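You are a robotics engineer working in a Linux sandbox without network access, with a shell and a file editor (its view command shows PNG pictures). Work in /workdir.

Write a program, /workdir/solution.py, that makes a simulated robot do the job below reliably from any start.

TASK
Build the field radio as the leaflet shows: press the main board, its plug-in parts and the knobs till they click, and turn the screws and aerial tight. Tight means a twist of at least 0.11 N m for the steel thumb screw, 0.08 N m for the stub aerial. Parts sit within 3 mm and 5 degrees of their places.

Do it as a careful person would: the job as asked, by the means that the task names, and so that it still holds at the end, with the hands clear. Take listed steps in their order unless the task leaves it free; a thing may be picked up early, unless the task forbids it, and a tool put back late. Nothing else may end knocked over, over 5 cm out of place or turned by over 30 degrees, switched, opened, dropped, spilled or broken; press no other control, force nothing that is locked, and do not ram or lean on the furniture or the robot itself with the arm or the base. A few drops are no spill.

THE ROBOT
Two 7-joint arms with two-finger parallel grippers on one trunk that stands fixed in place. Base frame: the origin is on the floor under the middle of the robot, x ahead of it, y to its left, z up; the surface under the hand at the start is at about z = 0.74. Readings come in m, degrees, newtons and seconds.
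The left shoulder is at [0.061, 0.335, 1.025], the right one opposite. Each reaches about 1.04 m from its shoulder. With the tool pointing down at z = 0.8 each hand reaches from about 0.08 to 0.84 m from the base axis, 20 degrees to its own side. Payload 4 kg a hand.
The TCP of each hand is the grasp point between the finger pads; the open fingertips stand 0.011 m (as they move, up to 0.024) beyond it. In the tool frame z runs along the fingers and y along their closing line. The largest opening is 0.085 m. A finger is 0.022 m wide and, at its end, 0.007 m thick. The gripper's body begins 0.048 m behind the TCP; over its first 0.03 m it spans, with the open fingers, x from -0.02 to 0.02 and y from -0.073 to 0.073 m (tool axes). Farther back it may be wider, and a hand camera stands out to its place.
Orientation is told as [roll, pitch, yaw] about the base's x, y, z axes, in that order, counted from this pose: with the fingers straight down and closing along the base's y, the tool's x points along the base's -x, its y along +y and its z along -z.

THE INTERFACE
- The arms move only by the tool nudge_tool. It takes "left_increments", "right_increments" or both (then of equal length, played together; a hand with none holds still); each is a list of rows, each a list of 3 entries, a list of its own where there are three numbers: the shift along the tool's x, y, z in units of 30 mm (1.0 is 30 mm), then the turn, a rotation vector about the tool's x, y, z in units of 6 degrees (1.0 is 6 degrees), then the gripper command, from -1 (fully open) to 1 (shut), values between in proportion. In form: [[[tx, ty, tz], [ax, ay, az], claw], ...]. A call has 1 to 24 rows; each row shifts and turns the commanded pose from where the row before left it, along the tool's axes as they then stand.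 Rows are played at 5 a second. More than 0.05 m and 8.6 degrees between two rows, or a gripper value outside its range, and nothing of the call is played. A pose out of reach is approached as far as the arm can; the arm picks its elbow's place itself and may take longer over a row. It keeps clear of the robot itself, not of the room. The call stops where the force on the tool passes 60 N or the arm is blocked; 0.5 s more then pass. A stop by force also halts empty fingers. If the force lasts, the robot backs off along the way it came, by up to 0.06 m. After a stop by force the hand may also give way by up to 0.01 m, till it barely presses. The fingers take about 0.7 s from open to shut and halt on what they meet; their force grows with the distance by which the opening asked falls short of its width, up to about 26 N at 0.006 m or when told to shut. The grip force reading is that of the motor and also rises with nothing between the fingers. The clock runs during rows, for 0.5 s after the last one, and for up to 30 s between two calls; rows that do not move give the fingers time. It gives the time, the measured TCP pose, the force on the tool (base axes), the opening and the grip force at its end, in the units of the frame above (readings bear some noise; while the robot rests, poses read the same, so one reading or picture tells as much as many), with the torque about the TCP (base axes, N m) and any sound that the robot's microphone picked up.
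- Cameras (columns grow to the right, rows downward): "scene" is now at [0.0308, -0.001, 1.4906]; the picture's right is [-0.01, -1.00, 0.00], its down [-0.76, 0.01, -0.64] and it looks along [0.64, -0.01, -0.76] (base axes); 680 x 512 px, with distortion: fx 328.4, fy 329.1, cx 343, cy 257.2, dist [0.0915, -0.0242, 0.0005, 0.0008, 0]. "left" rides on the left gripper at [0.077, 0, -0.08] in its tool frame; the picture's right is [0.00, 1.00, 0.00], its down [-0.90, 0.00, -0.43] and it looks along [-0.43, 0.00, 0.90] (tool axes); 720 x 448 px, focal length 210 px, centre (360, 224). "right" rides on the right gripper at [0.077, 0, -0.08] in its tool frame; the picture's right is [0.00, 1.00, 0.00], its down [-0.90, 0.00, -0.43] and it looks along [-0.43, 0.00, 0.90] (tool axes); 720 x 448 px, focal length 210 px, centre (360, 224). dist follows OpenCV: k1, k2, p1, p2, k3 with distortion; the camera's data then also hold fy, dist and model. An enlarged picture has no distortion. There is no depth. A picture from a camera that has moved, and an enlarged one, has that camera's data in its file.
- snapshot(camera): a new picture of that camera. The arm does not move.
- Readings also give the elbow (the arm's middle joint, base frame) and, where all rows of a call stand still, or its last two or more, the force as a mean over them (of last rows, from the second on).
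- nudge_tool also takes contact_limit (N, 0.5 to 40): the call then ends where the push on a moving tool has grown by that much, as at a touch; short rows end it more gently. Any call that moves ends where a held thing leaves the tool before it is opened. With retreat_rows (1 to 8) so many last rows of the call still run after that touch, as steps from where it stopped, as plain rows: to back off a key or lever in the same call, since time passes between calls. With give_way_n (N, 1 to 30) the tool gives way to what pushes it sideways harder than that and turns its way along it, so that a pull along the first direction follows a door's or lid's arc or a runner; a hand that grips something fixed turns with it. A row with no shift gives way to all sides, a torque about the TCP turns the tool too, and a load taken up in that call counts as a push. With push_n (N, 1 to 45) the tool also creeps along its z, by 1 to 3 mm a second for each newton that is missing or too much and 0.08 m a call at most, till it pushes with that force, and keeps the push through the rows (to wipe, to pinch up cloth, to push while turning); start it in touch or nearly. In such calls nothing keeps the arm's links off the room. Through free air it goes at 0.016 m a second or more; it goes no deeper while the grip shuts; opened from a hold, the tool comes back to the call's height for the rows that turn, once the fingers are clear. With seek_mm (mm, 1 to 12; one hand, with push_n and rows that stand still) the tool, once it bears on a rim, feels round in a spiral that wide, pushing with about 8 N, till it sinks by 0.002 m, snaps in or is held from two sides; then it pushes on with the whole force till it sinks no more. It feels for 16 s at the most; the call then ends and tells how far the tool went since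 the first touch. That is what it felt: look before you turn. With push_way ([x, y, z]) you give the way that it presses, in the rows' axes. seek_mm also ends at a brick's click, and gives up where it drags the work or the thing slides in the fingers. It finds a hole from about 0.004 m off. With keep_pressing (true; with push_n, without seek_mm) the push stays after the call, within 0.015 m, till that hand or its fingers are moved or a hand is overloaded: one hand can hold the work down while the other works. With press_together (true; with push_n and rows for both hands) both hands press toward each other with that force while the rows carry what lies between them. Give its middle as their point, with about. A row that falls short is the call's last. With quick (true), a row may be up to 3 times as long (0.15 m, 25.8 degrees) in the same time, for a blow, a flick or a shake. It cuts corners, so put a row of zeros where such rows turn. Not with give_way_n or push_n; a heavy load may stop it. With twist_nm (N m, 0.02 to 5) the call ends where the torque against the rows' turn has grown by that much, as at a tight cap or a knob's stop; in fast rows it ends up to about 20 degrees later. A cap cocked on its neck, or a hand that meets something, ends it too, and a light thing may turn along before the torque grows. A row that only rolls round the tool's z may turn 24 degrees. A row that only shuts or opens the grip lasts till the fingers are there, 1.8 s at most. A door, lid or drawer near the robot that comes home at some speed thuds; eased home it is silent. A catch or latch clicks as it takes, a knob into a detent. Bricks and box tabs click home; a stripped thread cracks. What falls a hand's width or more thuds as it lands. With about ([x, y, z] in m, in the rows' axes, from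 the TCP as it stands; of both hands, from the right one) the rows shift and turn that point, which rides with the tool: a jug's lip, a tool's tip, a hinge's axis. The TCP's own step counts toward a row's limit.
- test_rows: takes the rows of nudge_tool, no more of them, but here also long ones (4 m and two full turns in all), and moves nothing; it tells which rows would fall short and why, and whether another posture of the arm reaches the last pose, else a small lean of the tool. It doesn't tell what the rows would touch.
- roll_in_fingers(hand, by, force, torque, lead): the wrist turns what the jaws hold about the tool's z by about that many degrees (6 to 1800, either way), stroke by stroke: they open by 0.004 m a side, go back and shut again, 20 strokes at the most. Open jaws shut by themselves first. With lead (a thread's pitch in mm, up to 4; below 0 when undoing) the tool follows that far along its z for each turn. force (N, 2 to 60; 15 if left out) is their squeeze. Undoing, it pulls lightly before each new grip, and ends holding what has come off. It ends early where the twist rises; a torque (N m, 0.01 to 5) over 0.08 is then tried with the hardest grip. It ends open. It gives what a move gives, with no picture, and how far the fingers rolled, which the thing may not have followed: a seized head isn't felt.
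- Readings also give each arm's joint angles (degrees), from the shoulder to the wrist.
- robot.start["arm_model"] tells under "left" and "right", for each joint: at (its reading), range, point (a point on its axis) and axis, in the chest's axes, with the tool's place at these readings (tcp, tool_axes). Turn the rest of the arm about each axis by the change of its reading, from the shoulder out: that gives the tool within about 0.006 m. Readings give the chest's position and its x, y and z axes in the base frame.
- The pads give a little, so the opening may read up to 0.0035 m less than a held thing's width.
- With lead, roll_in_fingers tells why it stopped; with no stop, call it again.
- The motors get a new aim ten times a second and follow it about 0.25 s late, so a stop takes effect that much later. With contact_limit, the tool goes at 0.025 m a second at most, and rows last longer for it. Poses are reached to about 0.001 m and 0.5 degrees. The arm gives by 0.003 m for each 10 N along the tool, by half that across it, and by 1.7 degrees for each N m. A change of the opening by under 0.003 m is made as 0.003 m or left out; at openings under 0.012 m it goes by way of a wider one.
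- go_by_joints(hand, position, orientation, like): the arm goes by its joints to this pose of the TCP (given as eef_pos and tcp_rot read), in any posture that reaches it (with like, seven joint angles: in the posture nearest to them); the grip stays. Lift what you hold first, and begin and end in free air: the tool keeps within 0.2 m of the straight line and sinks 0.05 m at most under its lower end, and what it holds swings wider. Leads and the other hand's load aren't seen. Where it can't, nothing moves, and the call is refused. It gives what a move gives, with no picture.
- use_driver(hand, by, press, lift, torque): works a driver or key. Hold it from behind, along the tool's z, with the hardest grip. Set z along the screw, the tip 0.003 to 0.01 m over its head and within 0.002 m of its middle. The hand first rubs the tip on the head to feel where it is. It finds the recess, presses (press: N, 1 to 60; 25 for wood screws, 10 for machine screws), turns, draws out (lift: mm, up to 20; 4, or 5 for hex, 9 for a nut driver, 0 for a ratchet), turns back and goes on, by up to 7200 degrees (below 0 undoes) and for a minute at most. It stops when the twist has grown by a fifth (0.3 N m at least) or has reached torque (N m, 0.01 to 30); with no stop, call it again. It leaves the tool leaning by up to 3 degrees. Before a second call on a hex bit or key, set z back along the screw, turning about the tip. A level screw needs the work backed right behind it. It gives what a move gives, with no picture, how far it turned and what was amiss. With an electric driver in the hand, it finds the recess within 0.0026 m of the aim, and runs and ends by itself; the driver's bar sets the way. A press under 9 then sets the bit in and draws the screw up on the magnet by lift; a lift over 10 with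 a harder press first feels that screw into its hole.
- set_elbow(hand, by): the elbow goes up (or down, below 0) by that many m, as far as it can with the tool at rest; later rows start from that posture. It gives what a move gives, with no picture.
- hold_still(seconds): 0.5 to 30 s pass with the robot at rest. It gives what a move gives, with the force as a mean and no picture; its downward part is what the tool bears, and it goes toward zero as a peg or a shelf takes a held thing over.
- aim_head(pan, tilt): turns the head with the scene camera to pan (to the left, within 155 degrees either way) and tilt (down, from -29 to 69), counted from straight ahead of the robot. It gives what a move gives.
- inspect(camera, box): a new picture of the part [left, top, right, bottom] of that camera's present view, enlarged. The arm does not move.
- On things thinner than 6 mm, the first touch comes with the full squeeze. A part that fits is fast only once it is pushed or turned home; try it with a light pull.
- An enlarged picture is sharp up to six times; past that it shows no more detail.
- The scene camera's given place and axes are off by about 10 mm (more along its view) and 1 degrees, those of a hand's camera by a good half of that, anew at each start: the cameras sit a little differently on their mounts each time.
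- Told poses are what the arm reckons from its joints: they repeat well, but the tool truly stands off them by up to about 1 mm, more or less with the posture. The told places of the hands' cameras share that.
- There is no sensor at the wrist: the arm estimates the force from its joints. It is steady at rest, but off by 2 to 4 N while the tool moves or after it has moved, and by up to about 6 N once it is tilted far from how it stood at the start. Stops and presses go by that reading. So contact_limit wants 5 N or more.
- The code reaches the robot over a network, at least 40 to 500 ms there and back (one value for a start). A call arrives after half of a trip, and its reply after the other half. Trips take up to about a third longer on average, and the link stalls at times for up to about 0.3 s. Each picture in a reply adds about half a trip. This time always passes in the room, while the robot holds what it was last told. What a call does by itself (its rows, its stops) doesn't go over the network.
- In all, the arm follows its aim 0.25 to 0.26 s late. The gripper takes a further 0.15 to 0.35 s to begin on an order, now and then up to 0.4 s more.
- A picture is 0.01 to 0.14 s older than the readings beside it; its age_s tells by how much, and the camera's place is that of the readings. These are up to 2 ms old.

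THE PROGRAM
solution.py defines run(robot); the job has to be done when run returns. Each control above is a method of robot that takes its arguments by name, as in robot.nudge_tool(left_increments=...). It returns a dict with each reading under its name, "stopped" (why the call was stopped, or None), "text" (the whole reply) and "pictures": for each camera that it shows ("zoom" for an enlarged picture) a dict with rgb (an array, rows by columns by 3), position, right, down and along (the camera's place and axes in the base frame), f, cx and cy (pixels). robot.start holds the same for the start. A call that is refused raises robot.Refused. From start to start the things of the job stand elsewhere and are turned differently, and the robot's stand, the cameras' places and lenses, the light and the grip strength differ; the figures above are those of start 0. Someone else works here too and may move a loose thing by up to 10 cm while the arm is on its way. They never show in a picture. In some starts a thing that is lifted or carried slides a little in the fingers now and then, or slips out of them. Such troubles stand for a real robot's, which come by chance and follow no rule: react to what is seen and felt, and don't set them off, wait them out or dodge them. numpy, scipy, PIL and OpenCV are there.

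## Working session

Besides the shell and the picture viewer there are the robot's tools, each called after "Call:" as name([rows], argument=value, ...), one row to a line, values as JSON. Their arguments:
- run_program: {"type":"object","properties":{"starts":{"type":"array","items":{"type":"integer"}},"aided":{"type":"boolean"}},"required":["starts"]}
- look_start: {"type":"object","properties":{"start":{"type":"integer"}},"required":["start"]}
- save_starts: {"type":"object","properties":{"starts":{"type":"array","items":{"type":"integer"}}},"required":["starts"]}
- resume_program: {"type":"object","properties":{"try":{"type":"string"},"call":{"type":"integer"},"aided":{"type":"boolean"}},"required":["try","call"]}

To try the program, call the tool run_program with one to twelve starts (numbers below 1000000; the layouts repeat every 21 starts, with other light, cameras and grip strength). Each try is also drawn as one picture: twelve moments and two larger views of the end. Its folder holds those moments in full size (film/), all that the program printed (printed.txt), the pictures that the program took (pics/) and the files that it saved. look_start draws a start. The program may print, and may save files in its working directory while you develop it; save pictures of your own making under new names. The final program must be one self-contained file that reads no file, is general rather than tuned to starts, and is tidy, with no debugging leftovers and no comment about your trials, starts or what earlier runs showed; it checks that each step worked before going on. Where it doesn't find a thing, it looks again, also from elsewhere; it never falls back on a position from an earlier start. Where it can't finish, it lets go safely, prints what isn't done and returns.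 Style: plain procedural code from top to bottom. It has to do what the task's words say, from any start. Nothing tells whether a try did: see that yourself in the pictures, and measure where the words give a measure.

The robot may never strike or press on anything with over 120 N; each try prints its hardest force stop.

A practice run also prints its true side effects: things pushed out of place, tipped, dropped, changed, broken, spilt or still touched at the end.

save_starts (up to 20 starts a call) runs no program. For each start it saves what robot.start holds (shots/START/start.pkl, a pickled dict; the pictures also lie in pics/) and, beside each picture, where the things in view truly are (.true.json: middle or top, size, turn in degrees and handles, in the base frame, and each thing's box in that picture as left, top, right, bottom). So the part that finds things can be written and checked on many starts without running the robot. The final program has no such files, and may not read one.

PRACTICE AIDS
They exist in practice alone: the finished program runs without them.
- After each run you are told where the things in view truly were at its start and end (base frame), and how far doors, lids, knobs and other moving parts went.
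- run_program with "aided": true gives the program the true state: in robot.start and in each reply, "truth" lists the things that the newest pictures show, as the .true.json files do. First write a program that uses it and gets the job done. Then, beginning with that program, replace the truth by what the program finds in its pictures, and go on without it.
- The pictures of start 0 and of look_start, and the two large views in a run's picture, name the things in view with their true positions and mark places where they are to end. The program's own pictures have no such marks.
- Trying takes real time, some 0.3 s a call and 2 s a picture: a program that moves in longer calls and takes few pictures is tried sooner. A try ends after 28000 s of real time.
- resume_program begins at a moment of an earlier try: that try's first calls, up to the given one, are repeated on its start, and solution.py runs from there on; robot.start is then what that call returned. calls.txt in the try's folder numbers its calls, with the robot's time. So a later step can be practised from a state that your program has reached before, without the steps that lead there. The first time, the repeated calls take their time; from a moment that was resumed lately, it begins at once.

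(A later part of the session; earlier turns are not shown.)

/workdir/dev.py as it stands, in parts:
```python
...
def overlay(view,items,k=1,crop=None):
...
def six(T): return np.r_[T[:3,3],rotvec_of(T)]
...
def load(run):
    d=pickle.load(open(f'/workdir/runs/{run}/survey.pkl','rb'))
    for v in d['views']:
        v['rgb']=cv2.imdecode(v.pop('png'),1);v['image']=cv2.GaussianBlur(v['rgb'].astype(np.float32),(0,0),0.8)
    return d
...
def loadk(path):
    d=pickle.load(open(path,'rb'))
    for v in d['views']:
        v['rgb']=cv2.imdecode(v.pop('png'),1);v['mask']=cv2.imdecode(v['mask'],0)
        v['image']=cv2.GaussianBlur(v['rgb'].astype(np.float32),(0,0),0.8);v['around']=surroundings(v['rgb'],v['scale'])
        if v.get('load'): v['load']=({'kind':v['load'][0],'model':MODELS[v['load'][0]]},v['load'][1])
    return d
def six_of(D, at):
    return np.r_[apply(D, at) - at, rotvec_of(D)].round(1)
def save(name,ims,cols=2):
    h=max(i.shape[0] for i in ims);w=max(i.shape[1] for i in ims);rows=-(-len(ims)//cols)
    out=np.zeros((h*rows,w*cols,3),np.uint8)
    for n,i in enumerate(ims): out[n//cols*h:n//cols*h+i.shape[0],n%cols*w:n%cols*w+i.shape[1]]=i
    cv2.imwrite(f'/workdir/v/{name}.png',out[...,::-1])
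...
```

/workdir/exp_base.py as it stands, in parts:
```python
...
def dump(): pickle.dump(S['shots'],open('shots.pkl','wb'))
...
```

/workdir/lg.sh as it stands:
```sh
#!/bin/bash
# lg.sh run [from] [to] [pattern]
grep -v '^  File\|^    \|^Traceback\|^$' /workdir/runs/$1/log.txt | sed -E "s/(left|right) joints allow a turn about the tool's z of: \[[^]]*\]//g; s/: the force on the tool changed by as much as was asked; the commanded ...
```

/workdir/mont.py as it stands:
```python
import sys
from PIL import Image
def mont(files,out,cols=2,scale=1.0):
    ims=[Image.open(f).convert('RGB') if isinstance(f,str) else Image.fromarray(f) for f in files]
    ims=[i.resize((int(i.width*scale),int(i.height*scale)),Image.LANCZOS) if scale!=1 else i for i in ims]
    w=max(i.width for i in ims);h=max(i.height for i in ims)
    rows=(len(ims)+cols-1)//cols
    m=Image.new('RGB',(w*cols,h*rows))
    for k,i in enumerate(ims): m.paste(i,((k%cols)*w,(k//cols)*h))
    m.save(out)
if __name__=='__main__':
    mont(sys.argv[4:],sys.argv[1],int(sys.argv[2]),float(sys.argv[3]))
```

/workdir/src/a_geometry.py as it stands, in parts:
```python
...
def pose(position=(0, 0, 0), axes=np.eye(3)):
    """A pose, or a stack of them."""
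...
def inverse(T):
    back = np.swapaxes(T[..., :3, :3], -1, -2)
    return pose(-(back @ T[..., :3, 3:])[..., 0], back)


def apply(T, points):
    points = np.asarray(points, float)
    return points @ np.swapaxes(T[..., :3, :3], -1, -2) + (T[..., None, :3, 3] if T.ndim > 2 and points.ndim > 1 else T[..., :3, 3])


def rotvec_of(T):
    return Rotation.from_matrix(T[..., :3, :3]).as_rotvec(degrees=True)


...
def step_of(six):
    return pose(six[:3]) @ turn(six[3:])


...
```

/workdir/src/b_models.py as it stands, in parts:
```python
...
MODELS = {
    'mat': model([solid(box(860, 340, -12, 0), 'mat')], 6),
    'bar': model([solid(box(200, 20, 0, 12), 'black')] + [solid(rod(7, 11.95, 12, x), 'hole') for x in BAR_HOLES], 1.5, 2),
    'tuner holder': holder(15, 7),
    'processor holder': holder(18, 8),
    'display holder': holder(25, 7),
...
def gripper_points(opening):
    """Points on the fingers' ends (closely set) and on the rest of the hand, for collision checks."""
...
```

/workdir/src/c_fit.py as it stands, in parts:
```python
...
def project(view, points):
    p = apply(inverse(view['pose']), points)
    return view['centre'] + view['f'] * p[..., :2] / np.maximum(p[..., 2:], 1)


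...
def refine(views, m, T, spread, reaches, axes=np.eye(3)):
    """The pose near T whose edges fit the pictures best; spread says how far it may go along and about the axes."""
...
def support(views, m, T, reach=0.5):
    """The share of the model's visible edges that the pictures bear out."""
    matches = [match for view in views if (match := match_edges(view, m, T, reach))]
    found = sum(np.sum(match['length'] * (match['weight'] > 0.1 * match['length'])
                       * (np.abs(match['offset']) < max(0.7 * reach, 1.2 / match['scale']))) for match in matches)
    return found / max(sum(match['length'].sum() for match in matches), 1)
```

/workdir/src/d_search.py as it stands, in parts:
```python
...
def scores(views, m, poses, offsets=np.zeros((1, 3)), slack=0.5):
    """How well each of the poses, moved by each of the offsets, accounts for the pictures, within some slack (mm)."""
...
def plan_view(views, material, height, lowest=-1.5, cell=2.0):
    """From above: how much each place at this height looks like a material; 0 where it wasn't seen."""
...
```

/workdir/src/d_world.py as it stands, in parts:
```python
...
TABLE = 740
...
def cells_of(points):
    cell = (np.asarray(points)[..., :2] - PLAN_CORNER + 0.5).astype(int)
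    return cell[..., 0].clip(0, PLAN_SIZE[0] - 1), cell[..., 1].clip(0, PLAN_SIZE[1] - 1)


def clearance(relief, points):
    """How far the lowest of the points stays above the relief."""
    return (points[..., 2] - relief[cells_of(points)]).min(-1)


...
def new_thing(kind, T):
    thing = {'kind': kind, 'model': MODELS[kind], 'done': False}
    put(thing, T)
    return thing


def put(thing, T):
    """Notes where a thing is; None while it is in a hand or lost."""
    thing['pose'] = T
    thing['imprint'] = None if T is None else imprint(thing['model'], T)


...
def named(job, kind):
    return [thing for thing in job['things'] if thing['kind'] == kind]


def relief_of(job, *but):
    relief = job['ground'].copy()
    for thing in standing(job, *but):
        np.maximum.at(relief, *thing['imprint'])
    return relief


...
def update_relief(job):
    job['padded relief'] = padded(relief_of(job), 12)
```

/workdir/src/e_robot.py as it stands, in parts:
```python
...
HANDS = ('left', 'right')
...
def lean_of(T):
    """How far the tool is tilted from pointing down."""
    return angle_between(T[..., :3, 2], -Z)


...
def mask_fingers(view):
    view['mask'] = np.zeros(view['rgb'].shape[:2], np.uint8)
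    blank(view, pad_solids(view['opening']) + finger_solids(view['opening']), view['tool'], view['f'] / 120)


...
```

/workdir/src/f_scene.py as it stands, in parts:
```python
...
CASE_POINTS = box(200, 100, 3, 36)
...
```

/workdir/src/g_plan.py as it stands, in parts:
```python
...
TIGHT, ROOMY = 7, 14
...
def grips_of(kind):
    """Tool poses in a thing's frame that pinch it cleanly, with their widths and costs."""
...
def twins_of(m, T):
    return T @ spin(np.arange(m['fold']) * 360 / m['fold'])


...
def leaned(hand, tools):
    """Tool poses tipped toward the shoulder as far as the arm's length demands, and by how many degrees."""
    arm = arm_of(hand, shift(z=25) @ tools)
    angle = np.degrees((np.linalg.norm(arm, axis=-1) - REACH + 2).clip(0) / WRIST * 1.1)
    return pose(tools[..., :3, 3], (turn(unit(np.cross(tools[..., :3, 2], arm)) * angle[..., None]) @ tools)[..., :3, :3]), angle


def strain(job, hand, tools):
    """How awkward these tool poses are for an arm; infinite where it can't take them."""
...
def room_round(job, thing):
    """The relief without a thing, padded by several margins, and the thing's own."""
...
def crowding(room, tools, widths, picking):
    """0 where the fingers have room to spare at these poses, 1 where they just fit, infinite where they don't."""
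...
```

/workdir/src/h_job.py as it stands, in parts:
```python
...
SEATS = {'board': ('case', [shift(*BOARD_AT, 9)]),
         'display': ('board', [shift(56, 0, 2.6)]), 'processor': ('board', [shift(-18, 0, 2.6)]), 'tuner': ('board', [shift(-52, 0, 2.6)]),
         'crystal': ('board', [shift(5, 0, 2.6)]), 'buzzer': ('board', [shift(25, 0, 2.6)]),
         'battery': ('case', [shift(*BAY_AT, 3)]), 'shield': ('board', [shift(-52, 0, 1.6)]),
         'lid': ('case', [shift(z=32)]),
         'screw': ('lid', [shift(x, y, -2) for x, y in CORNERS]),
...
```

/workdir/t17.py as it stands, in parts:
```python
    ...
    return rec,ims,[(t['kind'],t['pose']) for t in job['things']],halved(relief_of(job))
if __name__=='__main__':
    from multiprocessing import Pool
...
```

```bash
cd /workdir; export OMP_NUM_THREADS=1 OPENBLAS_NUM_THREADS=1; cat > t30.py <<'EOF'
from dev import *
out=pickle.load(open('sight2.pkl','rb'))
m=MODELS['case'];ims=[];best={}
for f,(L,case,lens) in list(out.items()):
    def res(x): return np.concatenate([l['told'][:3,3]-x[3:]-apply(l['tool'],x[:3]) for l in L])
    x=least_squares(res,np.zeros(6)).x
    print(f[5:],'mount',x[:3],'offset',x[3:],'rot',np.mean([rotvec_of(inverse(l['tool'])@l['told']) for l in L],0),res(x).std().round(2))
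    def res(x):
        E,C=step_of(x[:6]),case@step_of(x[6:])
        return np.array([ (project({**l,'pose':l['told']@E},apply(C,CASE_POINTS))-project({**l,'pose':pose()},apply(l['rel'],CASE_POINTS)))/l['f']*np.linalg.norm(l['rel'][:3,3]) for l in L]).reshape(len(L),-1)
    x=least_squares(lambda x:res(x).ravel(),np.zeros(12),loss='cauchy',f_scale=0.3).x
    r=np.sqrt((res(x)**2).mean(1));E,C=step_of(x[:6]),case@step_of(x[6:]);best[f]=E,C
    d=loadk(f)
    for v,l,e in zip(d['views'],L,r):
        if e>0.9:
            v['pose']=v['told']@E;A=v['pose']@l['rel'];B=refine([v],m,C,(1,1,1,.5,.5,.5),(0.6,0.4))
            print('   ',e.round(1),'su',round(l['su'],2),round(support([v],m,B),2),'score',scores([v],m,np.array([A,B])).ravel().round(),six_of(A@inverse(C),C[:3,3]),six_of(B@inverse(C),C[:3,3]))
            if v['tag']=='moved': ims.append(overlay(v,[(m,A),(m,B)]))
pickle.dump(best,open('best2.pkl','wb'))
save('a',ims[:4])
EOF
python t30.py | sed 's/  */ /g' | cut -c1-220
```

```text
013_start13/k/0063_calleft_.pkl mount [ 76.77 -0.06 -80.38] offset [ 1.18 0.59 -0.58] rot [-19.99 -19.98 88.37] 0.31
 1.7 su 0.54 0.78 score [824. 839.] [ 0.8 0.6 -3.3 -0.5 0.3 -0.1] [ 0. 0.1 0.1 0.2 0.1 -0. ]
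 2.0 su 0.5 0.7 score [710. 757.] [-0.1 -1.3 -2.3 -0.4 0.1 0.1] [ 0.2 -0. 0.1 -0.2 -0.2 0. ]
013_start13/k/0124_calright_.pkl mount [ 76.89 0.09 -79.96] offset [-1.67 0.16 0.44] rot [-20.03 -19.97 88.36] 0.32
 1.1 su 0.58 0.73 score [822. 784.] [ 0.6 -1.1 0.2 -1.1 -0.4 0.1] [ 0.1 -0.1 0.5 0.1 0.3 -0. ]
 1.4 su 0.59 0.74 score [816. 840.] [ 0.1 0. -3.7 0.6 -0. -0. ] [-0. -0. 0.2 0. 0.1 0. ]
013_start4/k/0064_calleft_.pkl mount [ 76.91 -0.02 -79.76] offset [-0.81 -0.72 0.1 ] rot [-19.98 -20. 88.38] 0.31
013_start4/k/0128_calright_.pkl mount [ 76.96 0.02 -79.61] offset [1.34 0.34 0.53] rot [-19.96 -19.96 88.37] 0.27
 1.2 su 0.53 0.75 score [856. 941.] [-1. -0.1 0.2 -0.2 -1.4 -0.2] [ 0. 0.1 -0.2 0.1 0. 0. ]
 1.2 su 0.64 0.76 score [958. 962.] [ 1.9 0.4 -2.6 -0. -1.2 -0.1] [-0. -0. -0.3 0.1 0. 0. ]
013_start5/k/0063_calleft_.pkl mount [ 76.82 0.05 -80.16] offset [ 0.37 0.67 -0.22] rot [-19.98 -19.96 88.39] 0.43
013_start5/k/0124_calright_.pkl mount [ 76.98 0.1 -79.68] offset [-1.03 -0.67 0.62] rot [-19.99 -19.98 88.44] 0.28
 1.6 su 0.58 0.75 score [746. 828.] [ 0.4 0.7 -2.1 1.2 0.3 0.2] [ 0.1 -0.1 0.2 -0. 0.1 0. ]
 1.2 su 0.43 0.75 score [699. 741.] [ 1.4 -0.1 1.2 -0.6 -0. -0. ] [ 0. 0.1 0.2 0.1 0.1 -0. ]
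 1.3 su 0.43 0.77 score [727. 773.] [ 1.5 -0.1 1.4 -0.6 0.1 0. ] [ 0. 0.1 0.1 -0. 0.2 -0. ]
 1.1 su 0.67 0.8 score [719. 781.] [ 1.8 1.3 -1.8 0.3 -0.5 0.2] [-0.1 0.1 -0.1 -0. 0.1 -0. ]
 1.1 su 0.61 0.7 score [579. 611.] [ 1.8 0. -1.7 0.3 -0.4 0.2] [-0.3 0. 0.1 -0. 0.2 -0. ]
013_start9/k/0064_calleft_.pkl mount [ 76.9 -0.07 -80.2 ] offset [-0.49 0.94 -0.25] rot [-20.01 -19.97 88.28] 0.35
 1.3 su 0.53 0.71 score [862. 873.] [ 0.4 -1.5 -0.2 0.8 -0. -0.1] [ 0.2 -0.1 0. 0.1 -0.1 -0. ]
013_start9/k/0125_calright_.pkl mount [ 76.98 0.01 -80.55] offset [ 0.12 -1.7 -0.23] rot [-19.98 -19.96 88.3 ] 0.29
 1.2 su 0.57 0.7 score [886. 900.] [ 1.2 -0.3 -1.9 0.6 -1.2 0.7] [-0.3 -0.2 0.1 -0. 0.1 -0. ]
```

View /workdir/v/a.png

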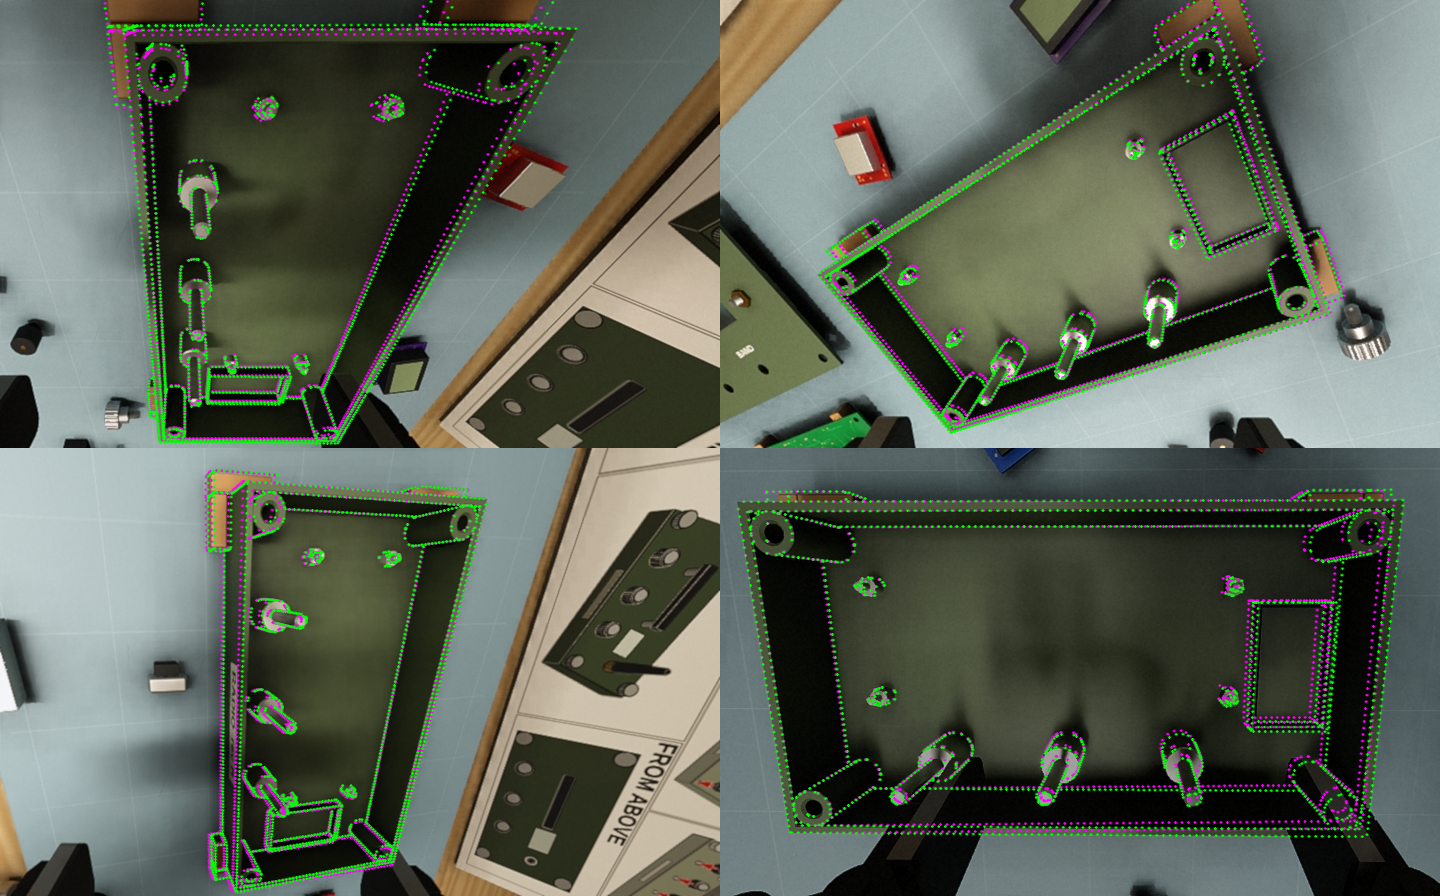

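```bash
cd /workdir; ./lg.sh 012_start5 69 | grep -v "held\|test_rows\|contact_limit: 10" | cut -c1-175 | sed -n '1,24p;44,130p'
```

```text
[69 97s] [(case, [705, 119, 777], 0), (lid, [770, 399, 782], 684), (bar, [567, -155, 757], 271), (display, [636, -272, 761], 259), (tuner, [805, 51, 761], 128), (battery, [568
[69 97s] CHECKPOINT survey cpu 56
[69 97s] route board 0.6 [(left, [644, 395, 766], 0), (left, [715, 131, 761], 1)]
[77 141s] close board 369 [1.7 0.7]
[77 141s] route board 0.6 [(left, [645, 396, 767], 1), (left, [715, 131, 761], 1)]
[82 150s] pick board left short -0.0 width 17.7 17.6 lean 1.0
[84 151s] route board 0.1 [(left, [0, 0, 0], 0), (left, [715, 131, 761], 1)]
[90 157s] radio case 552 0.83 [-0.3 2.5 1.3 0.3 0.7 -0.5]
[93 160s] radio case 459 0.76 [ 0. -0.2 0. 0. -0.1 0. ]
[95 164s] CHECKPOINT board lined up left cpu 59
[95 164s] home [714.95 128.12 788.69] lean 0.56 base [704.61 120.98 753.09]
[96 164s] TRUTH [(green main board, [714, 131, 776], -90, 1)]
[97 166s] {contact_limit: 6} z 799.1 F [ 2.2 0. -0.2] w 17.6 | 
[97 166s] SHORT 2.31
[98 169s] {push_n: 10} z 791.0 F [0.2 1.1 4.1] w 17.6 | 
[98 169s] SHORT 2.21
[99 172s] {push_n: 18} z 790.9 F [-1.8 1.9 9.6] w 17.6 | 
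[99 172s] SHORT 2.01
[100 174s] {push_n: 26} z 790.7 F [-5.5 2.7 17.4] w 17.6 | heard: snap
[100 174s] SHORT 1.21
[101 176s] {push_n: 34} z 789.9 F [-10. 5. 25.6] w 17.6 | 
[101 176s] SHORT -0.68
[105 180s] TRUTH [(green main board, [716, 131, 767], -90, 0)]
[105 180s] CHECKPOINT board done cpu 60
[135 226s] SHORT -2.25
[139 230s] TRUTH [(purple display module, [716, 75, 775], -90, 2)]
[139 230s] CHECKPOINT display done cpu 62
[139 230s] route processor 5.8 [(left, [803, 151, 752], 10), (left, [716, 151, 766], 10)]
[145 237s] close processor 236 [2.1 3.5]
[145 237s] FAILED processor Traceback (most recent call last):
<run_path>.Trouble: there is no way to bring the processor to its place
[145 237s] route tuner 10.2 [(left, [805, 52, 753], 10), (left, [625, 325, 752], 10), (left, [625, 325, 752], 0), (left, [716, 185, 765], 0)]
[151 249s] close tuner 225 [0.4 2.2]
[151 249s] route tuner 10.2 [(left, [806, 52, 753], 10), (left, [625, 325, 752], 10), (left, [625, 325, 752], 0), (left, [716, 185, 765], 0)]
[156 259s] pick tuner left short 0.3 width 21.0 20.8 lean 14.0
[158 261s] route tuner 5.3 [(left, [0, 0, 0], 7), (left, [625, 325, 752], 7), (left, [625, 325, 752], 0), (left, [716, 185, 765], 0)]
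[165 272s] {contact_limit: 5} z 800.5 F [ 0.4 0.5 -1.2] w 20.8 | stopped in row 5 (left hand)
[165 272s] set down, short 10.5
[167 275s] route tuner 1.3 [(left, [625, 324, 760], 0), (left, [716, 185, 765], 0)]
[173 280s] close tuner 213 [7.2 1.8]
[173 280s] route tuner 1.3 [(left, [625, 324, 753], 2), (left, [716, 185, 765], 0)]
[178 288s] pick tuner left short 1.9 width 14.7 0.0 lean 2.0
[180 291s] FAILED tuner Traceback (most recent call last):
<run_path>.Trouble: the fingers missed the tuner
[180 291s] route buzzer 4.3 [(right, [695, -225, 752], 31), (right, [716, 108, 766], 30)]
[188 302s] close buzzer 113 [ 1.5 55.5]
[188 302s] route buzzer 3.8 [(right, [694, -226, 752], 32), (right, [716, 108, 766], 30)]
[194 313s] close buzzer 111 [ 0.9 119.8]
[194 313s] route buzzer 5.9 [(right, [694, -227, 752], 30), (right, [716, 108, 766], 30)]
[200 322s] close buzzer 107 [ 1.6 152.7]
[200 322s] route buzzer 3.1 [(right, [694, -226, 752], 29), (right, [716, 108, 766], 30)]
[205 330s] pick buzzer right short 0.8 width 15 14.7 lean 29.0
[207 332s] route buzzer 5.2 [(right, [0, 0, 0], 27), (right, [630, -50, 752], 27), (left, [630, -50, 752], 0), (left, [716, 108, 766], 0)]
[214 341s] {contact_limit: 5} z 801.6 F [-0.1 -1. 0.3] w 14.7 | 
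[214 341s] set down, short 1.8
[216 345s] route buzzer 0.5 [(left, [631, -51, 752], 0), (left, [716, 108, 766], 0)]
[224 357s] close buzzer 111 [ 4.3 45.3]
[224 357s] route buzzer 1.0 [(left, [631, -47, 753], 1), (left, [716, 108, 766], 0)]
[230 364s] close buzzer 119 [ 0.5 105.6]
[230 364s] route buzzer 0.6 [(left, [630, -46, 753], 0), (left, [716, 108, 766], 0)]
[235 373s] pick buzzer left short -1.0 width 15 14.7 lean 0.0
[237 375s] route buzzer 4.5 [(left, [0, 0, 0], 5), (left, [630, -50, 752], 5), (left, [630, -50, 752], 0), (left, [716, 108, 766], 0)]
[244 385s] {contact_limit: 5} z 800.3 F [ 0.3 -0.6 -1.7] w 14.7 | stopped in row 6 (left hand)
[244 385s] set down, short 3.9
[246 388s] route buzzer 0.5 [(left, [630, -51, 754], 0), (left, [716, 108, 766], 0)]
[252 393s] close buzzer 118 [ 1.1 95.9]
[252 393s] route buzzer 0.5 [(left, [630, -51, 753], 3), (left, [716, 108, 766], 0)]
[257 400s] pick buzzer left short 0.4 width 15 14.7 lean 3.0
[259 402s] route buzzer 4.5 [(left, [0, 0, 0], 8), (left, [630, -50, 752], 8), (left, [630, -50, 752], 0), (left, [716, 108, 766], 0)]
[266 412s] {contact_limit: 5} z 804.1 F [0.8 0.9 1.6] w 14.7 | 
[266 412s] set down, short 2.6
[268 416s] route buzzer 0.5 [(left, [629, -50, 752], 1), (left, [716, 108, 766], 0)]
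[274 421s] close buzzer 119 [ 1.2 95.9]
[274 421s] route buzzer 0.5 [(left, [630, -50, 753], 3), (left, [716, 108, 766], 0)]
[279 429s] pick buzzer left short -0.2 width 15 14.7 lean 3.0
[281 430s] route buzzer 0.1 [(left, [0, 0, 0], 2), (left, [716, 108, 766], 2)]
[287 439s] radio board 226 0.81 [-0. -0.1 -0.5 0.5 -0.1 0.1]
[290 442s] radio board 169 0.76 [ 0.1 0.9 -0.3 0.2 -0.3 0.1]
[292 446s] CHECKPOINT buzzer lined up left cpu 85
[292 446s] home [715.36 108.02 797.09] lean 1.12 base [716.03 133.47 762.24]
[293 446s] TRUTH [(black buzzer, [716, 106, 785], -56, 2)]
[294 448s] {contact_limit: 6} z 810.2 F [ 1.3 0.1 -0.5] w 14.7 | stopped in row 4 (left hand)
[294 448s] SHORT 7.81
[295 451s] {push_n: 10} z 804.9 F [ 0.8 1. -0.6] w 14.7 | 
[295 451s] SHORT 7.71
[296 453s] {push_n: 18} z 804.8 F [-2.9 2.4 9.3] w 14.7 | 
[296 453s] SHORT 7.71
[297 456s] {push_n: 26} z 804.8 F [-7. 3.9 18.2] w 14.7 | 
[297 456s] SHORT 7.71
[298 458s] {push_n: 34} z 804.8 F [-10.1 5.2 25.8] w 14.7 | 
[298 458s] SHORT 7.51
[302 462s] TRUTH [(black buzzer, [716, 106, 780], -57, 2)]
[302 462s] CHECKPOINT buzzer done cpu 86
[302 462s] route crystal 9.0 [(right, [587, 87, 761], 37), (right, [568, 252, 752], 40), (left, [568, 252, 752], 0), (left, [716, 128, 765], 1)]
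[310 478s] close crystal 21 [ 4.2 63.2]
[322 493s] FAILED crystal Traceback (most recent call last):
<run_path>.Trouble: the crystal was not where it had been
[322 493s] route battery 1.5 [(left, [568, 399, 751], 5), (left, [706, 35, 755], 5)]
[328 503s] close battery 173 [ 24.7 178.5]
[328 503s] route battery 1.7 [(left, [558, 421, 757], 13), (left, [706, 35, 755], 5)]
[333 512s] pick battery left short -0.5 width 48 48.0 lean 13.0
[335 514s] route battery 0.3 [(left, [0, 0, 0], 16), (left, [706, 35, 755], 15)]
[341 521s] radio case 319 0.66 [ 0.5 -1. -0.3 -0.1 0.4 -0.1]
[344 524s] radio case 253 0.61 [-0.1 0.1 -0.6 -0.4 -0.1 0.1]
[346 528s] CHECKPOINT battery lined up left cpu 93
[346 528s] home [705.88 39.41 787.4 ] lean 13.83 base [706.35 120.66 752.17]
[347 528s] TRUTH [(orange battery, [707, 31, 775], 90, 2)]
[348 531s] {contact_limit: 6} z 800.8 F [-0.7 -0.2 -0.3] w 48.0 | 
[348 531s] SHORT 3.49
[349 534s] {push_n: 10} z 790.9 F [ 0.7 -0.6 2.7] w 48.0 | 
[349 534s] SHORT 3.19
```

```bash
cd /workdir; ./lg.sh 012_start5 350 | cut -c1-175; ./lg.sh 012_start9 95 | grep -v "test_rows\|contact_limit: 10\|push_n\|CHECK" | cut -c1-230 | head -70
```

```text
[350 536s] {push_n: 18} z 790.6 F [-0.9 0.9 9.2] w 48.0 | 
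[350 536s] SHORT 2.99
[351 539s] {push_n: 26} z 790.4 F [-3. 1.1 18. ] w 48.0 | 
[351 539s] SHORT 2.69
[352 541s] {push_n: 34} z 790.1 F [-5.8 2.8 25.1] w 48.0 | 
[352 541s] SHORT 2.29
[356 545s] TRUTH [(orange battery, [707, 32, 765], 90, 0)]
[356 545s] CHECKPOINT battery done cpu 93
[356 545s] route shield 2.9 [(right, [834, -261, 752], 30), (right, [717, 185, 763], 30)]
[364 560s] close shield 272 [ 2.3 179.7]
[364 560s] route shield 2.9 [(right, [836, -261, 751], 30), (right, [717, 185, 763], 30)]
[368 567s] {contact_limit: 10} z 802.6 F [1.3 0.2 0.5] w 44.5 | 
[369 569s] pick shield right short 0.2 width 30 30.09 lean 30.0
[371 570s] held shield [0.68 0.38 0.34 0.28 0.48] [-0.3 0.1 -0.1 -0.4 -0. -0.2]
[371 570s] route shield 1.2 [(right, [0, 0, 0], 30), (right, [717, 185, 763], 30)]
[377 578s] radio board 378 0.61 [ 0.2 -1.8 0.8 -0.9 -0.1 0.3]
[380 582s] radio board 306 0.65 [-0.5 0.4 0.7 0.8 0.1 -0.1]
[381 582s] held shield [0.72 0.57 0.72 0.69 0.74] [ 0. 0.1 -0.4 -0. -2. -0.1]
[382 585s] CHECKPOINT shield lined up right cpu 96
[382 585s] home [710.31 183.34 796.24] lean 31.92 base [716.06 131.21 762.62]
[383 585s] TRUTH [(tin shield, [717, 184, 783], -90, 6)]
[384 587s] {contact_limit: 6} z 805.5 F [ 1. -0.6 0.9] w 30.1 | stopped in row 3 (right hand)
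[384 587s] SHORT 5.76
[385 589s] {push_n: 10} z 802.0 F [ 1.6 -1.8 0.5] w 30.1 | 
[385 589s] SHORT 2.96
[386 592s] {push_n: 18} z 799.2 F [-1.5 -4.3 9.8] w 30.1 | 
[386 592s] SHORT 2.26
[387 594s] {push_n: 26} z 798.5 F [-6.9 -8.4 18. ] w 30.1 | 
[387 594s] SHORT 1.96
[388 597s] {push_n: 34} z 798.2 F [-12.1 -12.3 26. ] w 30.1 | 
[388 597s] SHORT 1.26
[392 601s] TRUTH [(tin shield, [716, 181, 788], -90, 4)]
[392 601s] CHECKPOINT shield done cpu 96
[95 151s] held lid [0.78 0.5 0.78 0.78 0.28] [-0.1 0.6 0.9 0.5 0.4 -0.1]
[96 154s] home [712.94 27.4 831.72] lean 9.20 base [703.11 19.61 753.01]
[97 154s] TRUTH [(radio lid, [704, 18, 819], -90, 1)]
[98 156s] {contact_limit: 6} z 847.2 F [ 3.2 0.1 -3. ] w 12.8 | 
[98 156s] SHORT 2.57
[99 159s] SHORT -0.62
[100 161s] SHORT -0.72
[101 163s] SHORT -0.72
[102 166s] SHORT -8.02
[106 170s] TRUTH [(radio lid, [706, 19, 802], -90, 0)]
[106 170s] route screw 9.7 [(right, [600, -169, 762], 49), (right, [567, -163, 756], 39), (left, [567, -163, 756], 1), (left, [652, 119, 784], 1)]
[114 185s] close screw 122 [4.2 1.8]
[114 185s] route screw 9.6 [(right, [601, -172, 764], 40), (right, [567, -343, 755], 49), (right, [567, -343, 755], 1), (right, [653, -81, 781], 1)]
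[119 194s] pick screw right short 0.0 width 20 20.0 lean 40.0
[121 196s] held screw [0.34 0.35 0.38 0.35 0.4 ] [ 1.2 -0.5 1.5 -0.3 4.8 -4.6]
[121 196s] route screw 7.1 [(right, [0, 0, 0], 55), (right, [567, -343, 755], 55), (right, [567, -343, 755], 1), (right, [653, -81, 781], 1)]
[128 207s] bar 247 [ 0.8 -2.5 0.3 -0.2 0.3 -0. ]
[131 209s] bar 233 [-0.1 0.4 0. 0.2 0.6 0.1]
[132 209s] held screw [0.46 0.66 0.49 0.61 0.69] [-0.8 0.4 2. -0.7 0.6 6.1]
[134 212s] {contact_limit: 6} z 802.7 F [-2.6 -0.3 -3.2] w 20.0 | 
[134 212s] in bar, short 0.6
[136 215s] route screw 0.1 [(right, [568, -345, 757], 0), (right, [653, -81, 781], 1)]
[142 220s] close screw 89 [ 1.8 75.7]
[142 220s] route screw 0.1 [(right, [567, -347, 756], 3), (right, [653, -81, 781], 1)]
[147 227s] pick screw right short 0.2 width 20 20.0 lean 3.0
[149 228s] held screw [0.54 0.65 0.63 0.81 0.62] [-1.4 -0.3 2.7 5.3 -0.9 4.9]
[149 228s] route screw 0.0 [(right, [0, 0, 0], 5), (right, [653, -81, 781], 5)]
[155 232s] radio lid 247 0.49 [ 2.1 -1.1 -1.8 0.1 1.6 -0.9]
[158 234s] radio lid 234 0.5 [ 0. -0.5 1.4 0.1 -0.1 0.3]
[159 234s] held screw [0.53 0.56 0.61 0.6 0.62] [ 0.1 0.3 -1.1 1.8 -0.6 0. ]
[160 237s] home [655.43 -79.55 819.24] lean 6.17 base [704.88 17.63 784.62]
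[161 237s] TRUTH [(steel thumb screw, [739, -295, 764], 6, 103)]
[162 239s] {contact_limit: 6} z 833.8 F [-1. 1.4 0.5] w 20.0 | stopped in row 4 (right hand)
[162 239s] SHORT 8.66
[163 241s] SHORT 8.56
[164 241s] TRUTH [(steel thumb screw, [739, -295, 764], 2, 103)]
[165 303s] roll_in_fingers {hand: right, by: 1080, torque: 0.15, lead: 1.0} z 827.8 F [-1.9 1.4 6. ] w 19.6 | fingers rolled: 840.0 strokes: 6
[165 303s] SHORT 8.06
[166 303s] TRUTH [(steel thumb screw, [739, -296, 764], -24, 103)]
[167 364s] roll_in_fingers {hand: right, by: 1080, torque: 0.15, lead: 1.0} z 827.3 F [-1.9 2. -1. ] w 29.5 | fingers rolled: 750.0 strokes: 5
[167 364s] SHORT 5.76
[168 364s] TRUTH [(steel thumb screw, [739, -296, 764], -24, 103)]
[169 429s] roll_in_fingers {hand: right, by: 1080, torque: 0.15, lead: 1.0} z 825.0 F [-0.9 0.8 1.3] w 29.5 | fingers rolled: 605.0 strokes: 6 stopped: the twist at the wrist rose to the torque asked for
[169 429s] SHORT 5.06
[170 429s] TRUTH [(steel thumb screw, [739, -296, 764], -24, 103)]
[174 432s] TRUTH [(steel thumb screw, [739, -296, 764], -24, 103)]
[174 432s] route screw 12.9 [(right, [728, -296, 762], 7), (right, [585, -118, 763], 0), (right, [585, -118, 763], 40), (right, [568, -166, 756], 50), (left, [568, -166, 756], 0), (left, [655, 118, 785], 1)]
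[180 439s] close screw 122 [ 7. 21.5]
[180 439s] route screw 12.6 [(right, [727, -299, 768], 6), (right, [594, 192, 763], 10), (left, [594, 192, 763], 40), (left, [568, -166, 756], 50), (left, [568, -166, 756], 0), (left, [655, 118, 785], 1)]
[185 446s] pick screw right short 1.1 width 20 19.59 lean 6.0
[187 448s] held screw [0.66 0.72 0.33 0.45 0.38] [-0.4 0.2 1.8 4.8 -1.6 0.9]
[187 448s] route screw 12.5 [(right, [0, 0, 0], 102), (right, [594, 192, 763], 13), (left, [594, 192, 763], 40), (left, [568, -166, 756], 50), (left, [568, -166, 756], 0), (left, [655, 118, 785], 1)]
[190 453s] held screw [0.34 0.58 0.46 0.75 0.51] [-2.4 -0.4 0.4 -5.2 2.2 1.2]
[194 457s] {contact_limit: 5} z 798.4 F [-2.7 1.9 -0.9] w 19.6 | 
[194 457s] set down, short 0.0
[196 460s] route screw 8.9 [(left, [594, 192, 761], 30), (left, [568, -166, 756], 60), (left, [568, -166, 756], 0), (left, [655, 118, 785], 1)]
[204 474s] close screw 92 [7. 4.]
[204 474s] route screw 8.7 [(left, [598, 196, 765], 43), (left, [568, -166, 756], 50), (left, [568, -166, 756], 0), (left, [655, 118, 785], 1)]
[208 479s] pick screw left short 3.6 width 20 34.0 lean 43.0
[210 482s] FAILED screw Traceback (most recent call last):
<run_path>.Trouble: the fingers missed the screw
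[210 482s] route knob 0.2 [(right, [659, -258, 754], 1), (right, [667, 26, 793], 1)]
[218 492s] close knob 151 [ 2.8 135.1]
[218 492s] route knob 0.2 [(right, [658, -259, 752], 1), (right, [667, 26, 793], 1)]
[223 498s] pick knob right short -0.0 width 22.3 21.6 lean 1.0
[225 500s] held knob [0.72 0.65 0.58 0.36 0.37] [ 0.2 0.4 -0.5 0.7 0.4 0. ]
[225 500s] route knob 0.0 [(right, [0, 0, 0], 1), (right, [667, 26, 793], 1)]
[231 505s] radio lid 741 0.81 [-0.9 0.9 0.3 -0.6 -0.9 0.1]
[234 508s] radio lid 661 0.78 [-0.1 -0. 0.1 0.1 -0.2 0. ]
[235 508s] held knob [0.34 0.53 0.74 0.7 0.63] [-1.1 -0.3 -0.5 -0.7 -0. -5. ]
```

```bash
cd /workdir; export OMP_NUM_THREADS=1 OPENBLAS_NUM_THREADS=1; cat >> dev.py <<'EOF'
def restore(path):
    import zlib
    job, things, held, _, blob = pickle.load(open(path, 'rb'))
    job['ground'], job['bench'] = pickle.loads(zlib.decompress(blob))
    job.update(things=[{**t, **new_thing(t['kind'], t['pose']), 'done': t['done']} for t in things])
    job['held'] = {h: v and (job['things'][v[0]], v[1]) for h, v in held.items()}
    update_relief(job)
    return job
def relief_image(job):
    r=relief_of(job);im=cv2.applyColorMap(np.uint8((r-735).clip(0,63)*4),cv2.COLORMAP_TURBO)[...,::-1]
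    return im[100:800,100:1650][::-1,::-1]
EOF
cat > t31.py <<'EOF'
from dev import *
ims=[]
for r in ('012_start4/ck_0168','012_start5/ck_0139','012_start9/ck_0070','012_start13/ck_0069'):
    job=restore(f'runs/{r}.pkl');ims.append(cv2.resize(relief_image(job),None,fx=0.5,fy=0.5,interpolation=cv2.INTER_AREA))
save('a',ims)
EOF
python t31.py
```

```text
(no output)
```

View /workdir/v/a.png

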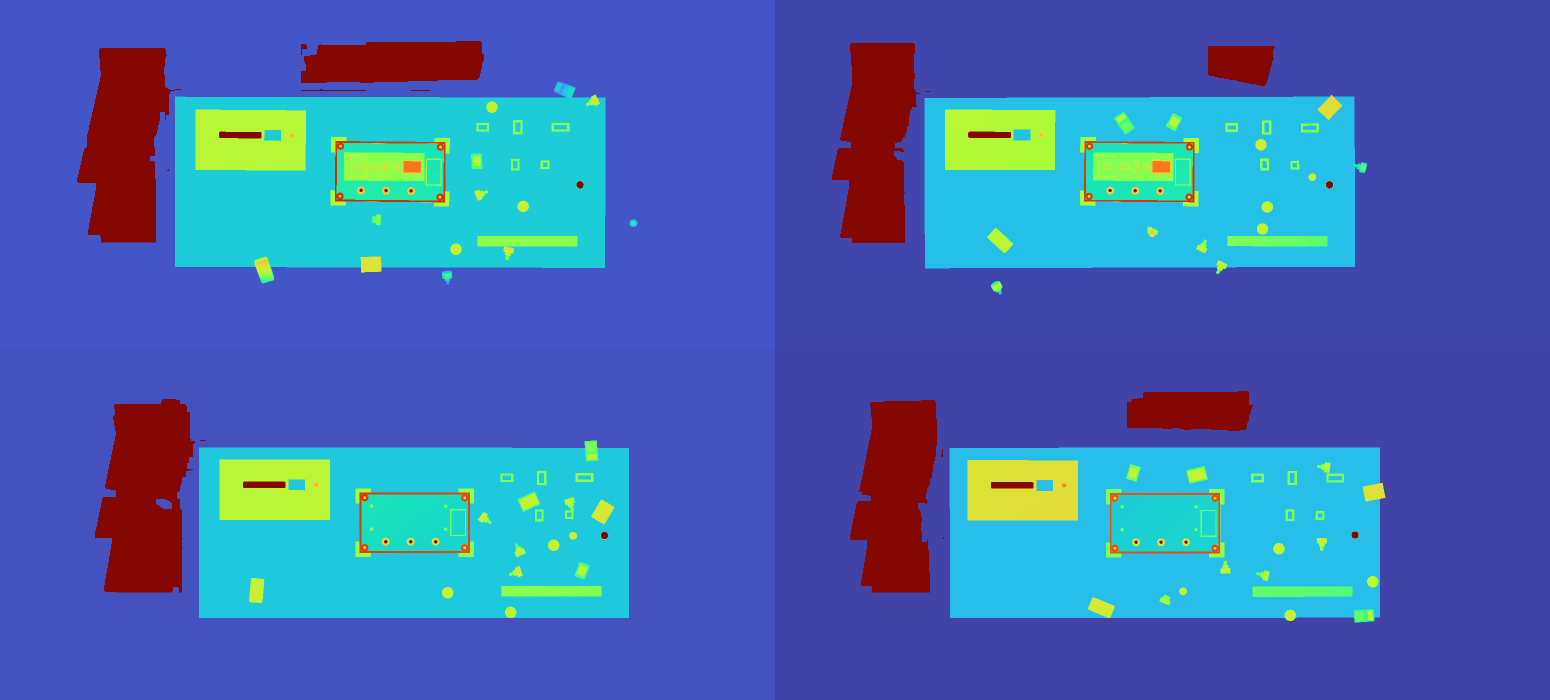

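```bash
cd /workdir; export OMP_NUM_THREADS=1 OPENBLAS_NUM_THREADS=1; cat > t31.py <<'EOF'
from dev import *
ims=[]
for r in ('012_start5','012_start9'):
    d=loadk(glob.glob(f'runs/{r}/k/*survey*')[0]);V=d['views']
    for v in V: mask_fingers(v)
    for vs in (V[2:],):
        p=plan_view(vs,'wood',TABLE);im=cv2.applyColorMap(np.uint8((p+1.5)*85),cv2.COLORMAP_TURBO)[...,::-1]
        ims.append(im[50:425,50:770][::-1,::-1])
    ims.append(V[2]['rgb'])
save('a',ims)
EOF
python t31.py
```

```text
(no output)
```

View /workdir/v/a.png

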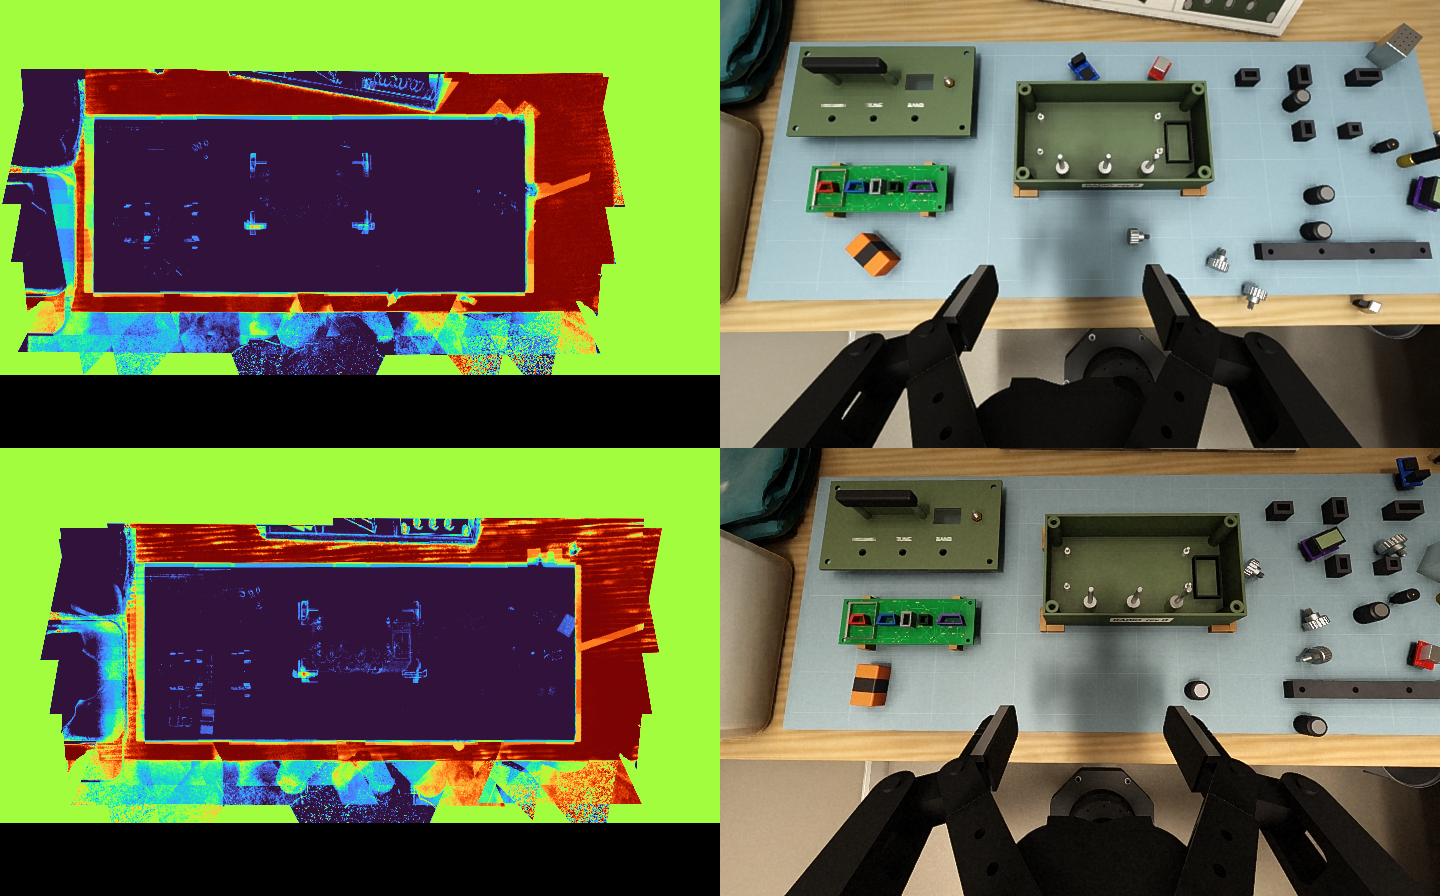

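```bash
cd /workdir; export OMP_NUM_THREADS=1 OPENBLAS_NUM_THREADS=1; cat > t32.py <<'EOF'
from dev import *
def why(job,kind,T=None):
    th=[t for t in named(job,kind) if not t['done']][0]
    if T is not None: put(th,T)
    room=room_round(job,th);grips,widths,costs=grips_of(kind)
    base=named(job,SEATS[kind][0])[0]['pose']
    print(kind,six(th['pose']),len(grips))
    for name,sts,picking in (('start',twins_of(th['model'],th['pose']),True),('seat',twins_of(th['model'],base@SEATS[kind][1][0]),False)):
      for h in HANDS:
        n=np.zeros(5,int);ws=[]
        for st in sts:
            tools=st@grips;ok=tools[:,2,2]<-0.48;tools,w=tools[ok],widths[ok]
            if picking:
                tools,a=leaned(h,tools);tools,w=tools[a<5],w[a<5]
            s=np.isfinite(strain(job,h,tools));tools,w=tools[s],w[s]
            c=crowding(room,tools,w,picking) if len(w) else np.zeros(0)
            n+=[ok.sum(),len(s),s.sum(),np.isfinite(c).sum(),(c==0).sum()];ws+=list(zip(w[np.isfinite(c)].tolist(),lean_of(tools[np.isfinite(c)]).round(-1).tolist()))
        print('  ',name,h,n,sorted(set(ws))[:12])
if __name__=='__main__':
    job=restore('runs/012_start5/ck_0139.pkl');why(job,'processor',loadk('runs/012_start5/k/0145_close_processor.pkl')['T'])
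    job=restore('runs/012_start4/ck_0168.pkl');why(job,'processor');why(job,'buzzer');why(job,'crystal')
EOF
python t32.py
```

```text
processor [803.38 151.97 753.47   5.26  -0.05 124.95] 3094
   start left [1174  424  424    0    0] []
   start right [1174  160   80    0    0] []
   seat left [1254 1254  706   91   91] [(18, 0.0), (18, 10.0), (40, 0.0), (40, 10.0)]
   seat right [1254 1254  294    0    0] []
processor [ 868.64 -281.51  740.75    8.     24.7   155.62] 3094
   start left [1174   40    0    0    0] []
   start right [1174  240  240    0    0] []
   seat left [1254 1254  669   89   89] [(18, 0.0), (18, 10.0), (40, 0.0), (40, 10.0)]
   seat right [1254 1254  360    0    0] []
buzzer [ 603.01 -416.97  758.6   173.72   35.14    0.2 ] 4560
   start left [5920  392  306    8    6] [(15, 40.0), (15, 50.0)]
   start right [5920 5364 4504  720  694] [(15, 0.0), (15, 10.0), (15, 20.0), (15, 30.0), (15, 40.0), (15, 50.0), (15, 60.0)]
   seat left [7200 7200 3404   94   88] [(15, 0.0), (15, 10.0), (15, 20.0), (15, 30.0), (15, 40.0), (15, 50.0)]
   seat right [7200 7200 2000   26   26] [(15, 20.0), (15, 30.0), (15, 40.0)]
crystal [610.32 104.52 759.01  72.81 -73.91  63.19] 4560
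   start left [1920 1680 1406   24    4] [(16, 10.0), (16, 20.0)]
   start right [1920 1204 1204   36    8] [(16, 10.0), (16, 20.0)]
   seat left [2400 2400 1240  184  184] [(13, 0.0), (13, 10.0), (13, 20.0), (13, 30.0), (13, 40.0), (21, 0.0), (21, 10.0), (21, 20.0), (21, 30.0), (21, 40.0)]
   seat right [2400 2400  816   26   26] [(13, 20.0), (13, 30.0), (13, 40.0), (21, 20.0), (21, 30.0)]
```

```bash
cd /workdir; export OMP_NUM_THREADS=1 OPENBLAS_NUM_THREADS=1; cat > t33.py <<'EOF'
from dev import *
def why(job,kind,h,T=None):
    th=[t for t in named(job,kind) if not t['done']][0]
    if T is not None: put(th,T)
    room=room_round(job,th);grips,widths,costs=grips_of(kind)
    tools=th['pose']@grips;ok=tools[:,2,2]<-0.48;tools,w=tools[ok],widths[ok]
    tools,a=leaned(h,tools);tools,w=tools[a<5],w[a<5]
    s=np.isfinite(strain(job,h,tools));tools,w=tools[s],w[s]
    rows=[]
    for T,x in zip(tools,w):
        P=apply(T,gripper_points(x+TIGHT)[1]);d=P[:,2]-room[6][cells_of(P)]
        rows.append([x,lean_of(T),clearance(room[1],apply(T,gripper_points(x)[0])),clearance(room[1],apply(T,gripper_points(x+TIGHT)[0])),d.min(),clearance(room['own'],apply(T,gripper_points(x+TIGHT)[0])),*P[d.argmin()]])
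    rows=np.array(rows);print(rows[np.argsort(-rows[:,2:6].min(1))[:5]].round(1));print(rows[np.argsort(rows[:,1])[:5]].round(1))
job=restore('runs/012_start5/ck_0139.pkl');why(job,'processor','left',loadk('runs/012_start5/k/0145_close_processor.pkl')['T'])
job=restore('runs/012_start4/ck_0168.pkl');why(job,'processor','right')
EOF
python t33.py
```

```text
[[ 24.   18.4   5.9   6.2   3.6 757.9 768.2 159.  793.3]
 [ 24.   18.4   5.9   6.2   3.6 757.9 768.2 159.  793.3]
 [ 24.   18.4   5.2   5.4   2.8 757.1 766.2 157.7 792.5]
 [ 24.   18.4   5.2   5.4   2.8 757.1 766.2 157.7 792.5]
 [ 24.   18.4   4.5   4.8   2.2 756.5 768.5 159.3 791.9]]
[[ 40.    9.1  -0.2 -27.6  -5.2 752.6 761.2 151.1 784.5]
 [ 40.    9.1  -0.2 -27.6  -5.2 752.6 761.2 151.1 784.5]
 [ 40.    9.1   2.8 -24.7  -2.3 755.5 761.  151.5 787.4]
 [ 40.    9.1   2.8 -24.7  -2.3 755.5 761.  151.5 787.4]
 [ 40.    9.2   4.3 -23.2  -0.8 757.  761.  151.6 788.9]]
[[  40.    33.3   -3.9   -4.1    8.3    8.7  857.8 -228.4  761.3]
 [  40.    33.3   -3.9   -4.1    8.3    9.9  857.8 -228.4  761.3]
 [  40.    41.4   -4.4   -4.8    2.3    9.2  858.1 -231.6  755.3]
 [  40.    41.4   -4.4   -4.8    2.3    9.   858.1 -231.6  755.3]
 [  40.    33.1   -5.    -5.3    5.7    9.6  859.8 -231.1  758.7]]
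[[  40.    32.9   -8.5   -8.7    2.3   10.   853.4 -229.6  755.4]
 [  40.    32.9   -9.8  -10.     1.1   -9.7  853.9 -230.3  754.1]
 [  40.    32.9  -11.   -11.3   -0.2  -10.9  854.4 -230.9  752.8]
 [  40.    32.9  -13.5  -13.8   -2.7  -21.6  855.4 -232.2  750.3]
 [  40.    32.9   -7.4   -7.6    3.4    9.3  855.6 -230.1  756.5]]
```

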